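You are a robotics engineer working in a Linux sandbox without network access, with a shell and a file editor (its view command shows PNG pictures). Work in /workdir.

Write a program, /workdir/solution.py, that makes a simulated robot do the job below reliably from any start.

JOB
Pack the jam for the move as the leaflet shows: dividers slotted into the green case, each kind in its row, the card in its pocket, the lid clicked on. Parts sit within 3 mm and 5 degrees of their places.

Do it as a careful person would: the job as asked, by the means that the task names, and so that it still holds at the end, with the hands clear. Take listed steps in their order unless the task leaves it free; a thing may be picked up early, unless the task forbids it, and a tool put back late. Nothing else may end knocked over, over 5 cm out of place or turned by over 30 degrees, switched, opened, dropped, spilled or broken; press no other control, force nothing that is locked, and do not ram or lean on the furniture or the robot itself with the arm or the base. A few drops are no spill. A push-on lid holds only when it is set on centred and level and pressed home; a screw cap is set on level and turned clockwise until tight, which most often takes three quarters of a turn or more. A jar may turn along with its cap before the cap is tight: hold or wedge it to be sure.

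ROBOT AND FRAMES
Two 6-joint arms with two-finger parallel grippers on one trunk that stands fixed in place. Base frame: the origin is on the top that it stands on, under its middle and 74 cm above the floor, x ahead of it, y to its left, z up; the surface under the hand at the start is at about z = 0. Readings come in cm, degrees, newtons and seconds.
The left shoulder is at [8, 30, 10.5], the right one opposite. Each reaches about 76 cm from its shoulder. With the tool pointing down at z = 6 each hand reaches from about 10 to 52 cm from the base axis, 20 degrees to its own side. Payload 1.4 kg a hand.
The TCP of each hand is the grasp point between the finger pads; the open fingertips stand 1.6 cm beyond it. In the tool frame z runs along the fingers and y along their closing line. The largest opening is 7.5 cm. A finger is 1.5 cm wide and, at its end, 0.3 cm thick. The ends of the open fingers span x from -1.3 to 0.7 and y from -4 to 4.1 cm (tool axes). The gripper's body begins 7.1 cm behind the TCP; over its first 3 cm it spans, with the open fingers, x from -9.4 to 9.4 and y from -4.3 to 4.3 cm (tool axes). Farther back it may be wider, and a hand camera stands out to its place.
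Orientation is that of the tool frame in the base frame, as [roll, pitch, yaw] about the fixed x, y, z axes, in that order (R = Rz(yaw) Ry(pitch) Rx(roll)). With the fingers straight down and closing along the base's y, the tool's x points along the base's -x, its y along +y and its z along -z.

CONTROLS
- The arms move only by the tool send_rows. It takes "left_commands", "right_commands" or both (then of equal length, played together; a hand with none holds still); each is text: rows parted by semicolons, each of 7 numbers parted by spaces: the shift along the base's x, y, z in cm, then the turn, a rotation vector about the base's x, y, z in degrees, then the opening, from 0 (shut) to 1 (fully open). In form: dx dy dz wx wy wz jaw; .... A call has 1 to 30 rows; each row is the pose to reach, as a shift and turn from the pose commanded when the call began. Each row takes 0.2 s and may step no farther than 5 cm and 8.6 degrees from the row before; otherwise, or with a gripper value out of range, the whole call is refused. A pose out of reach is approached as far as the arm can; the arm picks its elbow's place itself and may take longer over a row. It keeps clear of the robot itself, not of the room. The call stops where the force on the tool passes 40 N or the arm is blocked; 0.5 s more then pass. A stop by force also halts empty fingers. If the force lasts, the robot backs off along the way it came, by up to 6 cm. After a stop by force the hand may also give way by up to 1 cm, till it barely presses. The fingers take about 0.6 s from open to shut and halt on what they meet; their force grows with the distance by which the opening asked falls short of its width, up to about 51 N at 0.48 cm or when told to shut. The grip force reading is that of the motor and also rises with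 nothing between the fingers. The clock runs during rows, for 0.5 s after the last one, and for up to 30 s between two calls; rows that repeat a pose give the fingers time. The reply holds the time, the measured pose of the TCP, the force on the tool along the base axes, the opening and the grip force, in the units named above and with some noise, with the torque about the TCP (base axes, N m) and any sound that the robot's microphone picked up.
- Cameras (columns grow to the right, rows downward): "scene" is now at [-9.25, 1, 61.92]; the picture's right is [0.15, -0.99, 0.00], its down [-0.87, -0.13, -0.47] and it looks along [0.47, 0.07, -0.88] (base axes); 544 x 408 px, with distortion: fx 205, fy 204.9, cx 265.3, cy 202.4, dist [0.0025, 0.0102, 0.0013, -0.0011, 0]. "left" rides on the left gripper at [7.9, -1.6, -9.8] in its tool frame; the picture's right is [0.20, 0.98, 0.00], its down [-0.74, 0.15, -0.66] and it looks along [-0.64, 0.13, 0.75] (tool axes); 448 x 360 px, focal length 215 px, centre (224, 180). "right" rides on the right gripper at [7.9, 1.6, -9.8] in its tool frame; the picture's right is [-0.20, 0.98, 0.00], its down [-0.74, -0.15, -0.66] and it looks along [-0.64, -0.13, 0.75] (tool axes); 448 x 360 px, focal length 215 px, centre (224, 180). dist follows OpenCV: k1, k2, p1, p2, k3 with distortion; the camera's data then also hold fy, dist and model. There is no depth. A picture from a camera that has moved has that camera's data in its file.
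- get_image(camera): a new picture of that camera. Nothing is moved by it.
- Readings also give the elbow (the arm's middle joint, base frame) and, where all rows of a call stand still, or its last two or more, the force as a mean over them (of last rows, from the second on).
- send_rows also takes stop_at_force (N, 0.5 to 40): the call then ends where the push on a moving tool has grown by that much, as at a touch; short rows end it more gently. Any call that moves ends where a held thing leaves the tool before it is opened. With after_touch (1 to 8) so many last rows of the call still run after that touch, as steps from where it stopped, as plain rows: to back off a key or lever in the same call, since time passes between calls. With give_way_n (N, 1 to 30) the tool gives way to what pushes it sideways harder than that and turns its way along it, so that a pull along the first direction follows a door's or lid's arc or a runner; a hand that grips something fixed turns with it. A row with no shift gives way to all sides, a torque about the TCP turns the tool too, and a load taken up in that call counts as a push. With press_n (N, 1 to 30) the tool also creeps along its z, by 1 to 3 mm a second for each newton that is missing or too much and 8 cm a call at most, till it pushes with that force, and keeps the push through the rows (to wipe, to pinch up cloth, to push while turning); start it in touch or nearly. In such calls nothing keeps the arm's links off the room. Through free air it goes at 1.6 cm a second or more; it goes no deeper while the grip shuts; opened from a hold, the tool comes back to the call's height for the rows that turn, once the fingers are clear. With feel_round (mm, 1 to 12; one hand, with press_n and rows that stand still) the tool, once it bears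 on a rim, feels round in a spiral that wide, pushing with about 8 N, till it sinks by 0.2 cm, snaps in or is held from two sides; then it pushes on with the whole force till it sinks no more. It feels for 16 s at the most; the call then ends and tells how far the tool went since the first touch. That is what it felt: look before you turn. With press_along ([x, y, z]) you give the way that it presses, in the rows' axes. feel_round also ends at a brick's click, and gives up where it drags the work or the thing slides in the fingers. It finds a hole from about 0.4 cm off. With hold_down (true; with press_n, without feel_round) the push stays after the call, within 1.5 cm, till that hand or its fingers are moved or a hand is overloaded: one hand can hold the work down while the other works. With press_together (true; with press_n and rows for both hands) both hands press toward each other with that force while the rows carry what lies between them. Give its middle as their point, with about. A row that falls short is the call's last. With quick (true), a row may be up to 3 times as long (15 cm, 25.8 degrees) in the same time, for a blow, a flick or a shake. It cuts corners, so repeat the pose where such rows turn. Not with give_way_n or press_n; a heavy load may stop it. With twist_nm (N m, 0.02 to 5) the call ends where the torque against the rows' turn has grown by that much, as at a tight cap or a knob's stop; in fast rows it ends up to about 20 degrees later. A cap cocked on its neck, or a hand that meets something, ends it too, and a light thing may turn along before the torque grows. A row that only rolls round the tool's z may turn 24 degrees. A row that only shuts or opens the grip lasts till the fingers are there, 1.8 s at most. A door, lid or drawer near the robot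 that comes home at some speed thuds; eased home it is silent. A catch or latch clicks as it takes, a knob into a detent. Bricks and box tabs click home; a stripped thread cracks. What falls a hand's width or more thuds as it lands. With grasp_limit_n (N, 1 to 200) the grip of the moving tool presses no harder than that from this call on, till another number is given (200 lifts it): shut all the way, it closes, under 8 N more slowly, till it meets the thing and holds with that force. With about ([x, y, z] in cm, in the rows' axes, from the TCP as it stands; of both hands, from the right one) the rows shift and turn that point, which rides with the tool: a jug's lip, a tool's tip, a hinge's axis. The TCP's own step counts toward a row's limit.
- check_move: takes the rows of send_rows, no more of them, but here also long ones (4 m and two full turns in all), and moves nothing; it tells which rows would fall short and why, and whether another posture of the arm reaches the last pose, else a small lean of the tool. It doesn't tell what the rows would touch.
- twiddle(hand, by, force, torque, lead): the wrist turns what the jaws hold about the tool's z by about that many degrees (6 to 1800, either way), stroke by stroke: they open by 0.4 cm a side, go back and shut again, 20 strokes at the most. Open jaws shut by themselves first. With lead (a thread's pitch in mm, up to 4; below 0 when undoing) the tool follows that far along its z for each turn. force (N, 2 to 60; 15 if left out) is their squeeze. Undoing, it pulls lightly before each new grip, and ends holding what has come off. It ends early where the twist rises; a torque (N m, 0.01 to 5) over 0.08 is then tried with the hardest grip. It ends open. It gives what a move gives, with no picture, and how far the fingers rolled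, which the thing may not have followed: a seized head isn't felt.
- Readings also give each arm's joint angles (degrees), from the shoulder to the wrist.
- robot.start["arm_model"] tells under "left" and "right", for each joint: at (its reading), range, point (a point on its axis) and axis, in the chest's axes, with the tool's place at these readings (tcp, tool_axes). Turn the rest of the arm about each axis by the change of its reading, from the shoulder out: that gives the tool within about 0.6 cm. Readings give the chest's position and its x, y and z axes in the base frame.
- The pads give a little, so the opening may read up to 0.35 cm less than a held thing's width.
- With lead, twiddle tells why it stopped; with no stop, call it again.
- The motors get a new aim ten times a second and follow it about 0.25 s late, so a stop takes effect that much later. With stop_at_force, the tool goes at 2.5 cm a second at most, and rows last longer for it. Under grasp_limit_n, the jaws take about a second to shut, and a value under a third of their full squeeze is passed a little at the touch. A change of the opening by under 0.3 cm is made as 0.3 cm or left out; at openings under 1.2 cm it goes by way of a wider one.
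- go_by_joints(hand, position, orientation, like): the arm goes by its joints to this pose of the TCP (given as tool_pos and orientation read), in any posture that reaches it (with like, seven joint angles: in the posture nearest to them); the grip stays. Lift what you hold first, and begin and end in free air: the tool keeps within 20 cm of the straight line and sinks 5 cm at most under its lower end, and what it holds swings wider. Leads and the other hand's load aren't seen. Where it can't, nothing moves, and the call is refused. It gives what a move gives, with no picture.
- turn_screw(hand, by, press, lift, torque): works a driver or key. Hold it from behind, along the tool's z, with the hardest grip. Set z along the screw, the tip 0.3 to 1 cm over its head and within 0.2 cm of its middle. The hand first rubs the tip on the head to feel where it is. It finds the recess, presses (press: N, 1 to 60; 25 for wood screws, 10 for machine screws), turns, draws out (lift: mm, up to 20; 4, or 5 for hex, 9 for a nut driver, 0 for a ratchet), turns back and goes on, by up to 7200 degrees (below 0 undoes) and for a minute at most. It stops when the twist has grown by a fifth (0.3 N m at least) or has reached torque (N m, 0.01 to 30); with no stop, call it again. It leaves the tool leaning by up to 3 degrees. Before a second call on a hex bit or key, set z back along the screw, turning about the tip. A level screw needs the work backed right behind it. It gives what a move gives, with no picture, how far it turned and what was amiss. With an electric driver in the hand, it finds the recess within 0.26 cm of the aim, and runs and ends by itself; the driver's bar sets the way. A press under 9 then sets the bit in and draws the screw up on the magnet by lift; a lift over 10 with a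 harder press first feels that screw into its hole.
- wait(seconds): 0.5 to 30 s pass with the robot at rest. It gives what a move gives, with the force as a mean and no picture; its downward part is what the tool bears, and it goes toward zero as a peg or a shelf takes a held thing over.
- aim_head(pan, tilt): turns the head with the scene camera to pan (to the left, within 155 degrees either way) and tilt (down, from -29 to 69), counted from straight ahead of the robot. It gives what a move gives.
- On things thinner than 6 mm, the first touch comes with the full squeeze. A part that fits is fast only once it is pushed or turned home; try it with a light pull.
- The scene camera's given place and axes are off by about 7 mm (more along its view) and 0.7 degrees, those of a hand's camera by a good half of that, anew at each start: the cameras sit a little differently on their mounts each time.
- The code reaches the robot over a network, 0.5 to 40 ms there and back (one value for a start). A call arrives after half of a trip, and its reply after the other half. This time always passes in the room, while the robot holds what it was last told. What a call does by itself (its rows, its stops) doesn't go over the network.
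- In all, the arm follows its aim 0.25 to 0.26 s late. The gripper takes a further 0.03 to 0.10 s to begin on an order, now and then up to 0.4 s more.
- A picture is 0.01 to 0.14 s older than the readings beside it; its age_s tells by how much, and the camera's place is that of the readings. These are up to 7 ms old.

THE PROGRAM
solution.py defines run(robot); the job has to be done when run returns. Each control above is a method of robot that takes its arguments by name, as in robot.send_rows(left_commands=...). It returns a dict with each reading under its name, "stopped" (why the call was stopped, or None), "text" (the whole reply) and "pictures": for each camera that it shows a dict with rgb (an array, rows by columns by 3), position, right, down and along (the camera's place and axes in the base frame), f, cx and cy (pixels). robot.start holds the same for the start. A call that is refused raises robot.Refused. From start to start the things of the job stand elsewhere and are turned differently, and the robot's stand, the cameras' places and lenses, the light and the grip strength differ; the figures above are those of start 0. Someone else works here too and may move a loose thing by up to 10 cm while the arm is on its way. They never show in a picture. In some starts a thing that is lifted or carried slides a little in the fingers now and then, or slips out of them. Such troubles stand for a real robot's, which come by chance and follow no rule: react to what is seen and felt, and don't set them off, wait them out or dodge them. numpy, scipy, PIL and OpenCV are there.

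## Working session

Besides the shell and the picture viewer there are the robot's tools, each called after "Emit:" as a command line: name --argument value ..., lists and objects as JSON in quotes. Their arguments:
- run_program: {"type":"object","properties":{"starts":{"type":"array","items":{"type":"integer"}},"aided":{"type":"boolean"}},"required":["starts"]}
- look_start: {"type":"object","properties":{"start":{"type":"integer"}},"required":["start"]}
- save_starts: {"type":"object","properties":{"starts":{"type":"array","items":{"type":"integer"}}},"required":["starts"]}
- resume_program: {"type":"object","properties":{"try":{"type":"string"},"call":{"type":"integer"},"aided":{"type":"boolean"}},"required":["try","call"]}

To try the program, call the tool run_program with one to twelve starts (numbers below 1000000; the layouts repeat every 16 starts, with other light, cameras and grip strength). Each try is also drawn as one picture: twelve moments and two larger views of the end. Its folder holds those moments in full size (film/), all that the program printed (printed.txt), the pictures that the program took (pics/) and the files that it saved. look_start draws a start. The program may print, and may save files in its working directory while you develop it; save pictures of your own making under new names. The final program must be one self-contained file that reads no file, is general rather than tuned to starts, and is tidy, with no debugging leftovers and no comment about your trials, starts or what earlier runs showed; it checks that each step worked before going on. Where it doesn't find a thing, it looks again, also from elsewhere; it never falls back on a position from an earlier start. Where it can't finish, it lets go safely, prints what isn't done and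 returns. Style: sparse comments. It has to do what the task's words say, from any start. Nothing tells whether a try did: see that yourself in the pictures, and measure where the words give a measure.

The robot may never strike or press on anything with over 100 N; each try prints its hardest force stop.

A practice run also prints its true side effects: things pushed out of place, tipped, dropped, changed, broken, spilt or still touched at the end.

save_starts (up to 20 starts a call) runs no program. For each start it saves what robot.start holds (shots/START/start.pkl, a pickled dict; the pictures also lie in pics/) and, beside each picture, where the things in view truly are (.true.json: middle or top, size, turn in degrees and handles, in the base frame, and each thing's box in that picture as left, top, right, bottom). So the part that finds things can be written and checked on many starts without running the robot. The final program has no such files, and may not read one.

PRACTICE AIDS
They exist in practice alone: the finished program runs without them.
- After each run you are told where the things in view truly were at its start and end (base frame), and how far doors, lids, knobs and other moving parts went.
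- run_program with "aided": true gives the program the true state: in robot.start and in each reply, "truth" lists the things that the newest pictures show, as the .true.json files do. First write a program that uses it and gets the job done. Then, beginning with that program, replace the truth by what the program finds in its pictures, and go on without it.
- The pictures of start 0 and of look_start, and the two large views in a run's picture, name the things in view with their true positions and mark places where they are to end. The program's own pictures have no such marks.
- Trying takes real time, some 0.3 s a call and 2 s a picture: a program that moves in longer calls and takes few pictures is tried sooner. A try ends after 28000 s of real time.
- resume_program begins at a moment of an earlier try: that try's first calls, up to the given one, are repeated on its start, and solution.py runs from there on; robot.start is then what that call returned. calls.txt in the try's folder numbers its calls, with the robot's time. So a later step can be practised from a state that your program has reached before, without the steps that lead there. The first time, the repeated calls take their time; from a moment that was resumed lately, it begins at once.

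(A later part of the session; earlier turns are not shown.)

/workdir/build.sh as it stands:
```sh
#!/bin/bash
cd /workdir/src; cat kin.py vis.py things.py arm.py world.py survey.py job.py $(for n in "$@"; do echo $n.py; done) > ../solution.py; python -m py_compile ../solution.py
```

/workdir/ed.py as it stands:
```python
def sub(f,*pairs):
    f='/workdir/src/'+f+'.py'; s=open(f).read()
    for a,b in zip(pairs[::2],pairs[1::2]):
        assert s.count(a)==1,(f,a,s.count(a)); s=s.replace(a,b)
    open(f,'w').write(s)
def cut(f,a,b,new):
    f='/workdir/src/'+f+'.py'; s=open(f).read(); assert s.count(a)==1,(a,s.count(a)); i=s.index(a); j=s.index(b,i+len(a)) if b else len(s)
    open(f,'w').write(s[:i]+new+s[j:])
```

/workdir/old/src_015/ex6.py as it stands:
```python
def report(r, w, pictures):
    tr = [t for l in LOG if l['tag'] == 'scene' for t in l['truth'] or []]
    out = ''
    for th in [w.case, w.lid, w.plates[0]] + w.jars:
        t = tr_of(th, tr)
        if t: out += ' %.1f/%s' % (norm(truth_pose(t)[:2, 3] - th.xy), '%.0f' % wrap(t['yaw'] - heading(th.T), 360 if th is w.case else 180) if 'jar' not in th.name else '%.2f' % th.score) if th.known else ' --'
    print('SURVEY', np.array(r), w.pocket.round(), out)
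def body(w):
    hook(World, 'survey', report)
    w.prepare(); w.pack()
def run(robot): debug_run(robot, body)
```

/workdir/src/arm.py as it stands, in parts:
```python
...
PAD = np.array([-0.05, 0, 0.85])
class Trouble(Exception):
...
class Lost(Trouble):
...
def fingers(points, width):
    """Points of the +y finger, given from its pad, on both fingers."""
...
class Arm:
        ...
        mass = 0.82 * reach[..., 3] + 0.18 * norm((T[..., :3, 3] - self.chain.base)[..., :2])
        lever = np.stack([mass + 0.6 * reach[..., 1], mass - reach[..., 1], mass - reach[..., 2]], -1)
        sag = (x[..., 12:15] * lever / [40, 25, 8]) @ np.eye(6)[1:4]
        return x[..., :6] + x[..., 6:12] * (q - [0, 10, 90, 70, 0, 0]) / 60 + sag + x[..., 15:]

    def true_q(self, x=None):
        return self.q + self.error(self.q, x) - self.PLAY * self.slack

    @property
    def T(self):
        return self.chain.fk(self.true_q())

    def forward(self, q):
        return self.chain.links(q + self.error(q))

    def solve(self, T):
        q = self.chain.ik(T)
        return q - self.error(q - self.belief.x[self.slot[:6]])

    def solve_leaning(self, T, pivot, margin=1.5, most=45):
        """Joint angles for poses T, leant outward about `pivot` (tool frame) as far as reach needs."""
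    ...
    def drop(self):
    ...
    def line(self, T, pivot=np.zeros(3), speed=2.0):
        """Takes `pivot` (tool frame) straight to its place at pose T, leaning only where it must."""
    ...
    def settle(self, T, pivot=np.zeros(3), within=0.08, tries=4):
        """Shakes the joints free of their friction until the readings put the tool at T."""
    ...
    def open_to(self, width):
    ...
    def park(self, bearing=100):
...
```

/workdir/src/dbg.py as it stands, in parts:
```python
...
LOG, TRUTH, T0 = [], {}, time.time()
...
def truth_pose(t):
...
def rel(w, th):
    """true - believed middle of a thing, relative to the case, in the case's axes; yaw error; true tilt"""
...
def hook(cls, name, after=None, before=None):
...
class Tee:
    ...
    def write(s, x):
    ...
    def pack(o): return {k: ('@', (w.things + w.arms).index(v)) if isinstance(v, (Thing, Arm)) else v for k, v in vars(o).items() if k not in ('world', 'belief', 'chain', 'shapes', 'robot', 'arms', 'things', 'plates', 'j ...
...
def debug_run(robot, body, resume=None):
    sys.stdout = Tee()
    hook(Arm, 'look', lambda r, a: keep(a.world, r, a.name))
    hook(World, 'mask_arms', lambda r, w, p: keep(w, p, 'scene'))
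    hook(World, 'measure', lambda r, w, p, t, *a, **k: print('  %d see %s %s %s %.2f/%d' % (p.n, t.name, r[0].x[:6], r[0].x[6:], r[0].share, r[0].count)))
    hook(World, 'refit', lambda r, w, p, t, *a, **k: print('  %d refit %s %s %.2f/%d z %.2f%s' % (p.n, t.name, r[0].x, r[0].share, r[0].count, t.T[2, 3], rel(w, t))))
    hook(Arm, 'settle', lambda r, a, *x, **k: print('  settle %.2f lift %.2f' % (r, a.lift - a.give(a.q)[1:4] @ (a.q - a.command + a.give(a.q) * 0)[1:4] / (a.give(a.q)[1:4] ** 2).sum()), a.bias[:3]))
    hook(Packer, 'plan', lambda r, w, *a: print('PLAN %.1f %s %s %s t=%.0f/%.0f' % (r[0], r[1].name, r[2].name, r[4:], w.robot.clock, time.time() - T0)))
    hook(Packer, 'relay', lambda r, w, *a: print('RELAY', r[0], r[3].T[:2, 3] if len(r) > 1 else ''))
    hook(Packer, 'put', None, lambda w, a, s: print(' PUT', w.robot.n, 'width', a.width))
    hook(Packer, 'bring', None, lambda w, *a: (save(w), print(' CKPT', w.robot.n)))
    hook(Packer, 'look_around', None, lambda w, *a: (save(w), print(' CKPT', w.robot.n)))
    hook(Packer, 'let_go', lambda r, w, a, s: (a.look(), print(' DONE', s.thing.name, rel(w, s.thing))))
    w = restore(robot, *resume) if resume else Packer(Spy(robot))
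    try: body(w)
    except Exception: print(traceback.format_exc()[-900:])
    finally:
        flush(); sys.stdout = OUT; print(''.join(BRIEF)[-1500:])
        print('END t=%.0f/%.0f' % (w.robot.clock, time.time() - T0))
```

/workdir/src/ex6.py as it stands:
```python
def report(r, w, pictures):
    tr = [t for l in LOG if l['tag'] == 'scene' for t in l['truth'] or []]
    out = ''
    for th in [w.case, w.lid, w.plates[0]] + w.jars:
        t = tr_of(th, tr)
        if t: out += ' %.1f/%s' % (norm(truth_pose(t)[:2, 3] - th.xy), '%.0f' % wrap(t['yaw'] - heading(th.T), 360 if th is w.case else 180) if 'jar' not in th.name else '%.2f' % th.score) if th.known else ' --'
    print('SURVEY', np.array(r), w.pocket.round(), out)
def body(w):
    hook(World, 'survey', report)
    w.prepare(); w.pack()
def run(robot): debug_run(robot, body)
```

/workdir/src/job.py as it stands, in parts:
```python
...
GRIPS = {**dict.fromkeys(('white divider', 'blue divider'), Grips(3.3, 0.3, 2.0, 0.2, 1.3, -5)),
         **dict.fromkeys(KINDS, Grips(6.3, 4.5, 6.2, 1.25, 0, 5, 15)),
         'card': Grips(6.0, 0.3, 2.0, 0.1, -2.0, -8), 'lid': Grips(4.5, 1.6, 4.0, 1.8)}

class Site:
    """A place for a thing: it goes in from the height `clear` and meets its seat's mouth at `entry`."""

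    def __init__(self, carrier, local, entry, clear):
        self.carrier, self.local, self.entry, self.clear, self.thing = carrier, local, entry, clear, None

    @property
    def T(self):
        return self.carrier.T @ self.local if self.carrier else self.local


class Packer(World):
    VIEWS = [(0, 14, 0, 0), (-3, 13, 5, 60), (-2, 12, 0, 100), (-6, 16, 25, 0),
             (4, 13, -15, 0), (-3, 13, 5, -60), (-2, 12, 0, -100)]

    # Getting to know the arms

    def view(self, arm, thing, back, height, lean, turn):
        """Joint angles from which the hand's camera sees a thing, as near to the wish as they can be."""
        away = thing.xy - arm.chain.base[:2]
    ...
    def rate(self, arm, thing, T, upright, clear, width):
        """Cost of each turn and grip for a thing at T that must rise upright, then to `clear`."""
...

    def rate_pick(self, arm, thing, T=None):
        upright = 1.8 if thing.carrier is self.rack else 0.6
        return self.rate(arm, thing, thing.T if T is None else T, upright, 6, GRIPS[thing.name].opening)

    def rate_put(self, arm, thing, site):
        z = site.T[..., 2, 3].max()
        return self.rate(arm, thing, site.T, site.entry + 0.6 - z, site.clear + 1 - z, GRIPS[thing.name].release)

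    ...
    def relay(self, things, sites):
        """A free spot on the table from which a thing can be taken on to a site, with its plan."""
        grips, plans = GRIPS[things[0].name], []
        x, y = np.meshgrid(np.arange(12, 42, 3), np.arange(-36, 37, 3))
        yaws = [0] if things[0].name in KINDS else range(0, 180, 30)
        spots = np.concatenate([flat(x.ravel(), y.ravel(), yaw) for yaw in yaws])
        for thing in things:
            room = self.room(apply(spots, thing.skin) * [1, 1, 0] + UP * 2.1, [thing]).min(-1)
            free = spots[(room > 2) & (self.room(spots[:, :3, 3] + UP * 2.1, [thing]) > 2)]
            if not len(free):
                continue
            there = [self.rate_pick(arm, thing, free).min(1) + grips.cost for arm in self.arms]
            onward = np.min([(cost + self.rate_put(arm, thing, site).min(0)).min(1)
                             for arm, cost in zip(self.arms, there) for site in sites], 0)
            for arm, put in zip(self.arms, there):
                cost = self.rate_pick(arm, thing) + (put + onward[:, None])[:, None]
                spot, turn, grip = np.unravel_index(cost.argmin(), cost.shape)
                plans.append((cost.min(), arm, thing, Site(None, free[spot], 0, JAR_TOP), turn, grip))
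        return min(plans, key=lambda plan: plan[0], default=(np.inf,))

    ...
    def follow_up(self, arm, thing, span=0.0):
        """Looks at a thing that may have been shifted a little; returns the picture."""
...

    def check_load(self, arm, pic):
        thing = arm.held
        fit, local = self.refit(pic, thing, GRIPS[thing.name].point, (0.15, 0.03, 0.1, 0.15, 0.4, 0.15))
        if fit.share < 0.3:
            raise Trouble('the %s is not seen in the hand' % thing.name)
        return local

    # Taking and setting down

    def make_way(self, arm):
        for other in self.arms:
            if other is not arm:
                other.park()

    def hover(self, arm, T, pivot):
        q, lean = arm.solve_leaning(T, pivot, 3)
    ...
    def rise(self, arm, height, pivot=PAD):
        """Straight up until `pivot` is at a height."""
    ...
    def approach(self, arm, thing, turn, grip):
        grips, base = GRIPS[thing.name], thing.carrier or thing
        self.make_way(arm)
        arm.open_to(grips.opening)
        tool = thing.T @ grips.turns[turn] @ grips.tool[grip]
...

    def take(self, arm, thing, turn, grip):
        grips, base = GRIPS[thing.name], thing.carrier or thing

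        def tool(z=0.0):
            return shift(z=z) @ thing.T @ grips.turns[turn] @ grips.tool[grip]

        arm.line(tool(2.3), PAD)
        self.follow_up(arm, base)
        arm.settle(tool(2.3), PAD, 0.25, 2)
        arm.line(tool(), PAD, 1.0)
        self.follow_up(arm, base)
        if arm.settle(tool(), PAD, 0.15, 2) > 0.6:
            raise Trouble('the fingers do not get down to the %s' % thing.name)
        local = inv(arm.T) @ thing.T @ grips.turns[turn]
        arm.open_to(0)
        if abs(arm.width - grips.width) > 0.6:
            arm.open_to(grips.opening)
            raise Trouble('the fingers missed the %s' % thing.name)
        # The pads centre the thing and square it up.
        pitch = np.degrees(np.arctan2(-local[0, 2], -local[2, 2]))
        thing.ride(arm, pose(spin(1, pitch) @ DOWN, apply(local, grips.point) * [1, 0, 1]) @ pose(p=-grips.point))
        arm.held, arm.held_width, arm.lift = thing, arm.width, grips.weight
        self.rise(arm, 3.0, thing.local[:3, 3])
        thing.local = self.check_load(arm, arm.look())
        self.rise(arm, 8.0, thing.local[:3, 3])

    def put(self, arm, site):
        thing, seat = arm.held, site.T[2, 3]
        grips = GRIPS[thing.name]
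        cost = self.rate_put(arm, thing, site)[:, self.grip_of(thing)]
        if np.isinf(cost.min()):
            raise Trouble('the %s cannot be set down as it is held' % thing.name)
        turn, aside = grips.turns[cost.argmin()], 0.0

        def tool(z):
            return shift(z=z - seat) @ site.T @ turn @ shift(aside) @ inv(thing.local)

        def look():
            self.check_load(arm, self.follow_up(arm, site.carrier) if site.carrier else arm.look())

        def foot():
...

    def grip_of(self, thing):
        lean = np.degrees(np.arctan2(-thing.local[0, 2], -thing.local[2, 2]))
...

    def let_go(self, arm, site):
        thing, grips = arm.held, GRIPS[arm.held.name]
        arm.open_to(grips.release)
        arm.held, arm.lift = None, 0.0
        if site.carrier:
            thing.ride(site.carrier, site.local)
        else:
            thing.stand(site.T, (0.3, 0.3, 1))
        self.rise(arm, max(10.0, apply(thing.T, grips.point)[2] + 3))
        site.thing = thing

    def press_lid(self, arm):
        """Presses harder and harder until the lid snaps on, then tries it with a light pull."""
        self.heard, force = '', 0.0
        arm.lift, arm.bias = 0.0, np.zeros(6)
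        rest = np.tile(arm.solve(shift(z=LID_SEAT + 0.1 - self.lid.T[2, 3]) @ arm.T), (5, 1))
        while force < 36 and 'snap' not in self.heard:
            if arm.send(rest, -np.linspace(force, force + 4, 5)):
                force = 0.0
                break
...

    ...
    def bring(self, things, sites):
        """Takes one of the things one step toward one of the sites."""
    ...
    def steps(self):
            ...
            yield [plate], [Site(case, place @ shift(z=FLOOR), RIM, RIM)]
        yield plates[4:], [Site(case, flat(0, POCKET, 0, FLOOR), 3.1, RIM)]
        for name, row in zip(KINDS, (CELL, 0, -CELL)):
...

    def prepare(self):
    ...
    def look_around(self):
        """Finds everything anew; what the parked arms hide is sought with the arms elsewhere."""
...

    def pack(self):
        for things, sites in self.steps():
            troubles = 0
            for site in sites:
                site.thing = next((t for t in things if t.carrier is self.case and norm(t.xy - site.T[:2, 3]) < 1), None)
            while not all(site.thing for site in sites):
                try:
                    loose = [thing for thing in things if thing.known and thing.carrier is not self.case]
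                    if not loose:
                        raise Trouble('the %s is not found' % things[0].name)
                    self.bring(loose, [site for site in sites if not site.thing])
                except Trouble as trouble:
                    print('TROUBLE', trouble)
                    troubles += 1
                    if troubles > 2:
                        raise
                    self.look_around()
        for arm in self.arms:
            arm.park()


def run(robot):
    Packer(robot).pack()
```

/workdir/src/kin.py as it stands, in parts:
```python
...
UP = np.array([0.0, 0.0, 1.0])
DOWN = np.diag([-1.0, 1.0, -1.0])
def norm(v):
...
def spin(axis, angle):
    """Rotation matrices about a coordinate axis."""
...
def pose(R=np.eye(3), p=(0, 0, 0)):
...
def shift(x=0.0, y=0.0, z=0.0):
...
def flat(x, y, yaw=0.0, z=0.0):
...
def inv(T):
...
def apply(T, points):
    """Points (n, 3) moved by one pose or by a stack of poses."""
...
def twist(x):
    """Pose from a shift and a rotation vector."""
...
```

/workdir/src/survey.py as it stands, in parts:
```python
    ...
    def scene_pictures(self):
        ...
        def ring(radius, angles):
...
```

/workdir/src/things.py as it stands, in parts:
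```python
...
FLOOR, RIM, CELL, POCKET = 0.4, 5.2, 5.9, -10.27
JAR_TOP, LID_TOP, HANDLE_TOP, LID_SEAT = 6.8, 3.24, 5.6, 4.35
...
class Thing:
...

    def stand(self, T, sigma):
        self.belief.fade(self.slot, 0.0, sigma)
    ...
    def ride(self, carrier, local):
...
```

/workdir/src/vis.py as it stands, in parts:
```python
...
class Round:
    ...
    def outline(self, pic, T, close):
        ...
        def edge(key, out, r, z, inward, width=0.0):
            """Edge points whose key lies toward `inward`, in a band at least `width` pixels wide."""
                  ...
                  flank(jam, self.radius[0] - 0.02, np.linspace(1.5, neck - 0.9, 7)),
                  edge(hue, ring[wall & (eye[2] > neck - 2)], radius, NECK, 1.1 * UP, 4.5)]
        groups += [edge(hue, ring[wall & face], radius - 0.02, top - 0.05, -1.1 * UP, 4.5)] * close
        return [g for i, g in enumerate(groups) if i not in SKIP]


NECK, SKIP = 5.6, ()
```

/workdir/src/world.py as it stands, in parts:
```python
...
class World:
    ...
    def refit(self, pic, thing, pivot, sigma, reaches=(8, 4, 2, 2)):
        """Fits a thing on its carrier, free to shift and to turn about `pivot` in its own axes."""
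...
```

```bash
cd /workdir && python - <<'E'
from ed import *
sub('vis',"radius, NECK, 1.1","radius, neck, 1.1",'''        groups += [edge(hue, ring[wall & face], radius - 0.02, top - 0.05, -1.1 * UP, 4.5)] * close
        return [g for i, g in enumerate(groups) if i not in SKIP]


NECK, SKIP = 5.6, ()
''','''        return groups + [edge(hue, ring[wall & face], radius - 0.02, top - 0.05, -1.1 * UP, 4.5)] * close
''')
sub('things','''    def stand(self, T, sigma):''','''    @property
    def bottom(self):
        return apply(self.T, self.skin)[:, 2].min()

    def stand(self, T, sigma):''')
cut('job',"class Site:","class Packer",'''class Site:
    """A place for a thing: it goes in from the height `clear` and meets its seat's mouth at `entry`."""

    def __init__(self, carrier, local, entry=0.0, clear=JAR_TOP, lead=0.0):
        self.carrier, self.local, self.entry, self.clear = carrier, local, entry, clear
        self.seat = local[2, 3] if carrier else 0.0
        self.lead, self.thing = np.array([0, lead]), None

    @property
    def T(self):
        return self.carrier.T @ self.local if self.carrier else self.local


''')
cut('job',"    def check_load(","    # Taking and setting down",'''    def check_load(self, arm, pic, first=False):
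        """Makes sure of the thing in the hand, and notices where it has slid in the fingers."""
        thing, point = arm.held, GRIPS[arm.held.name].point
        near, local = self.refit(pic, thing, point, (0.15, 0.03, 0.1, 0.15, 0.4, 0.15))
        wide, slid = self.refit(pic, thing, point, (0.6, 0.03, 0.8, 0.15, 6, 0.15), (24, 14, 8, 4, 2, 2))
        far = norm(apply(slid, thing.skin) - apply(thing.local, thing.skin)).max()
        if wide.share > 0.5 and (far > 0.6 or wide.share > near.share + 0.15):
            thing.local = slid
        elif near.share < 0.3:
            if arm.width < 0.08:
                raise Lost(arm.drop(), 'slipped out of the fingers')
        elif first:
            thing.local = local

    def misfit(self, arm, thing, site):
        """How a thing that stands in its seat is off, and how well it is seen there."""
        pic = self.follow_up(arm, self.case)
        carrier, local = thing.carrier, thing.local
        thing.ride(self.case, site.local)
        sigma = (0.3, 0.3, 0.001, 0.1, 0.1, 0.1) if thing in self.jars else (0.1, 0.1, 0.2, 1.5, 1, 0.5)
        fit = self.refit(pic, thing, np.zeros(3), sigma, (12, 6, 3, 2, 2))[0]
        thing.ride(carrier, local)
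        return fit.x, fit.share

''')
cut('job',"    def take(self","    def grip_of",'''    def take(self, arm, thing, turn, grip):
        grips, base = GRIPS[thing.name], thing.carrier or thing

        def tool(z=0.0):
            return shift(z=z) @ thing.T @ grips.turns[turn] @ grips.tool[grip]

        arm.line(tool(2.3), PAD)
        self.follow_up(arm, base)
        arm.settle(tool(2.3), PAD, 0.25, 2)
        arm.line(tool(), PAD, 1.0)
        self.follow_up(arm, base)
        if arm.settle(tool(), PAD, 0.15, 2) > 0.6:
            raise Trouble('the fingers do not get down to the %s' % thing.name)
        local, bottom = inv(arm.T) @ thing.T @ grips.turns[turn], thing.bottom
        arm.open_to(0)
        if abs(arm.width - grips.width) > 0.6 or arm.width < 0.08:
            arm.open_to(self.opening(thing))
            raise Lost(thing, 'was missed by the fingers')
        # The pads centre the thing and square it up.
        pitch = np.degrees(np.arctan2(-local[0, 2], -local[2, 2]))
        thing.ride(arm, pose(spin(1, pitch) @ DOWN, apply(local, grips.point) * [1, 0, 1]) @ pose(p=-grips.point))
        arm.held, arm.held_width, arm.lift = thing, arm.width, grips.weight
        if base is self.case:
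            arm.line(shift(z=RIM + 0.5 - bottom) @ arm.T, thing.local[:3, 3], 1.0)
        self.rise(arm, 8.0, thing.local[:3, 3])
        self.check_load(arm, arm.look(), True)

    def put(self, arm, site):
        thing = arm.held
        cost = self.rate_put(arm, thing, site)[:, self.grip_of(thing)]
        if np.isinf(cost.min()):
            raise Trouble('the %s cannot be set down as it is held' % thing.name)
        turn = GRIPS[thing.name].turns[cost.argmin()]

        def at(z, aside=site.lead):
            """The tool's pose and pivot that hold the thing's foot at height z over the site."""
            T = shift(z=z - site.seat) @ site.T @ shift(*aside) @ turn @ inv(thing.local)
            return T, thing.local[:3, 3]

        self.make_way(arm)
        self.hover(arm, *at(max(site.clear + 1, 8)))
        if site.carrier:
            self.insert(arm, site, at)
        if thing is self.lid and site.carrier:
            self.press_lid(arm)
        else:
            self.set_down(arm, site, at)
        self.let_go(arm, site)

    def insert(self, arm, site, at):
        """Lines the load up over its seat and feels it in, a little aside where it catches."""
        thing = arm.held

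        def look():
            self.check_load(arm, self.follow_up(arm, self.case))

        look()
        arm.settle(*at(site.clear + 0.8), 0.4, 2)
        for aside in site.lead + [(0, 0), (0, 0), (0, -0.15), (0.15, 0), (-0.15, 0), (0, 0.2), (0.3, 0), (-0.3, 0)]:
            arm.line(*at(site.entry + 0.6, aside), 1.0)
            for _ in range(2):
                look()
                arm.settle(*at(site.entry + 0.6, aside), 0.06 if thing in self.plates else 0.1)
            z = max(site.entry - 1.2, site.seat + 0.2)
            arm.line(*at(z, aside), 0.5)
            if thing.T[2, 3] > (z + site.entry) / 2:
                continue
            if thing is not self.lid:
                arm.line(*at(site.seat + 0.4), 1.0)
            if thing.T[2, 3] < site.seat + 1.1:
                return look()
        raise Trouble('the %s does not go in' % thing.name)

    def set_down(self, arm, site, at):
        """Lowers the load onto its seat; a jar is set down again until it stands in the middle."""
        thing, aside = arm.held, np.zeros(2)
        centred = thing in self.jars and site.carrier
        for _ in range(4):
            arm.lift = GRIPS[thing.name].weight
            arm.line(*at(site.seat + 0.4, aside), 1.0)
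            arm.settle(*at(site.seat + 0.3, aside), 0.08 if centred else 0.3, 2)
            arm.lift = 0.0
            arm.line(*at(site.seat - 0.2, aside), 0.5)
            if not centred:
                return
            off, share = self.misfit(arm, thing, site)
            if share < 0.4 or norm(off[:2]) < 0.13:
                return
            aside = np.clip(aside - 0.8 * off[:2], -0.5, 0.5)

''')
cut('job',"    def let_go(","    def press_lid",'''    def let_go(self, arm, site):
        thing, grips = arm.held, GRIPS[arm.held.name]
        arm.held, arm.lift = None, 0.0
        arm.open_to(grips.release)
        if site.carrier:
            thing.ride(site.carrier, site.local)
        else:
            thing.stand(site.T, (0.3, 0.3, 1))
        self.rise(arm, max(10.0, apply(thing.T, grips.point)[2] + 3))
        if site.carrier:
            off, share = self.misfit(arm, thing, site)
            thing.ride(site.carrier, site.local @ twist(off))
            if share < 0.35:
                raise Lost(thing, 'is not seen in its place')
            if norm(off[:3]) > 0.24 and thing in self.jars:
                return
        site.thing = thing

''')
sub('job','''        self.make_way(arm)
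        arm.open_to(grips.opening)''','''        self.make_way(arm)
        arm.open_to(self.opening(thing))''','''    def rate_pick(self, arm, thing, T=None):
        upright = 1.8 if thing.carrier is self.rack else 0.6
        return self.rate(arm, thing, thing.T if T is None else T, upright, 6, GRIPS[thing.name].opening)
''','''    def opening(self, thing):
        grips = GRIPS[thing.name]
        return grips.release if thing.carrier is self.case else grips.opening

    def rate_pick(self, arm, thing, T=None):
        upright = {self.rack: 1.8, self.case: RIM}.get(thing.carrier, 0.6)
        return self.rate(arm, thing, thing.T if T is None else T, upright, 6, self.opening(thing))
''','''        z = site.T[..., 2, 3].max()
        return self.rate(arm, thing, site.T, site.entry + 0.6 - z, site.clear + 1 - z, GRIPS[thing.name].release)''','''        return self.rate(arm, thing, site.T, site.entry + 0.6 - site.seat, site.clear + 1 - site.seat,
                         GRIPS[thing.name].release)''',"Site(None, free[spot], 0, JAR_TOP)","Site(None, free[spot])",
"flat(0, POCKET, 0, FLOOR), 3.1, RIM)","flat(0, POCKET, 0, FLOOR), 3.1, RIM, -0.12)")
cut('job',"    def pack(self):","def run(",'''    def pack(self):
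        for things, sites in self.steps():
            troubles = 0
            for site in sites:
                site.thing = next((t for t in things if t.carrier is self.case and norm(t.xy - site.T[:2, 3]) < 1), None)
            while not all(site.thing for site in sites):
                try:
                    loose = [t for t in things if t.known and all(site.thing is not t for site in sites)]
                    if not loose:
                        raise Trouble('the %s is not found' % things[0].name)
                    self.bring([t for t in loose if t.carrier is self.case] or loose,
                               [site for site in sites if not site.thing])
                except Trouble as trouble:
                    print('TROUBLE', trouble)
                    troubles += 1
                    if troubles > 2:
                        raise
                    self.look_around()
        for arm in self.arms:
            arm.park()


''')
sub('dbg',"""    hook(Packer, 'let_go', lambda r, w, a, s: (a.look(), print(' DONE', s.thing.name, rel(w, s.thing))))
""","""    hook(Packer, 'misfit', lambda r, w, a, t, s: print(' MISFIT' if a.held else ' DONE', t.name, r[0], '%.2f' % r[1], rel(w, t)))
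    hook(Arm, 'drop', lambda r, a: print('DROP', a.world.robot.n, a.name, r.name, r.T[:3, 3], 'pad', apply(a.T, PAD)), lambda a: print('drop from', a.held.T[:3, 3]))
""")
open('src/ex6.py','w').write('''def body(w):
    hook(World, 'survey', report)
    try:
        w.prepare(); w.pack()
    finally:
        w.scene_pictures(); final(w)
def run(robot): debug_run(robot, body)
''')
open('src/dbg.py','a').write('''def final(w):
    tr = TRUTH.get('now') or []; c = [t for t in tr if t['name'] == 'jam case']
    if not c: return
    out = ''
    for t in tr:
        if t['name'] in ('jam case', 'slotted block'): continue
        p = apply(inv(truth_pose(c[0])), t['centre'])
        if 'jar' in t['name']: want = np.round(p / CELL) * CELL * [1, 0, 0] + [0, {'c': CELL, 'p': 0, 'f': -CELL}[t['name'][0]], 3.8]
        else: want = {'w': [0, np.sign(p[1]) * 2.95, 2.6], 'b': [np.sign(p[0]) * 2.95, 0, 2.6], 'f': [0, -10.3, 3.8], 'c': [0, 0, 7.2]}[t['name'][0]]
        e = norm(p - want); out += ' %s%.0f' % (t['name'][0] + ('j' if 'jar' in t['name'] else ''), e * 100) + ('/%d' % t['tilt'] if t['tilt'] > 1 else '')
    print('FINAL', out)
''')
E
./build.sh dbg ex6
```

```text
(no output)
```

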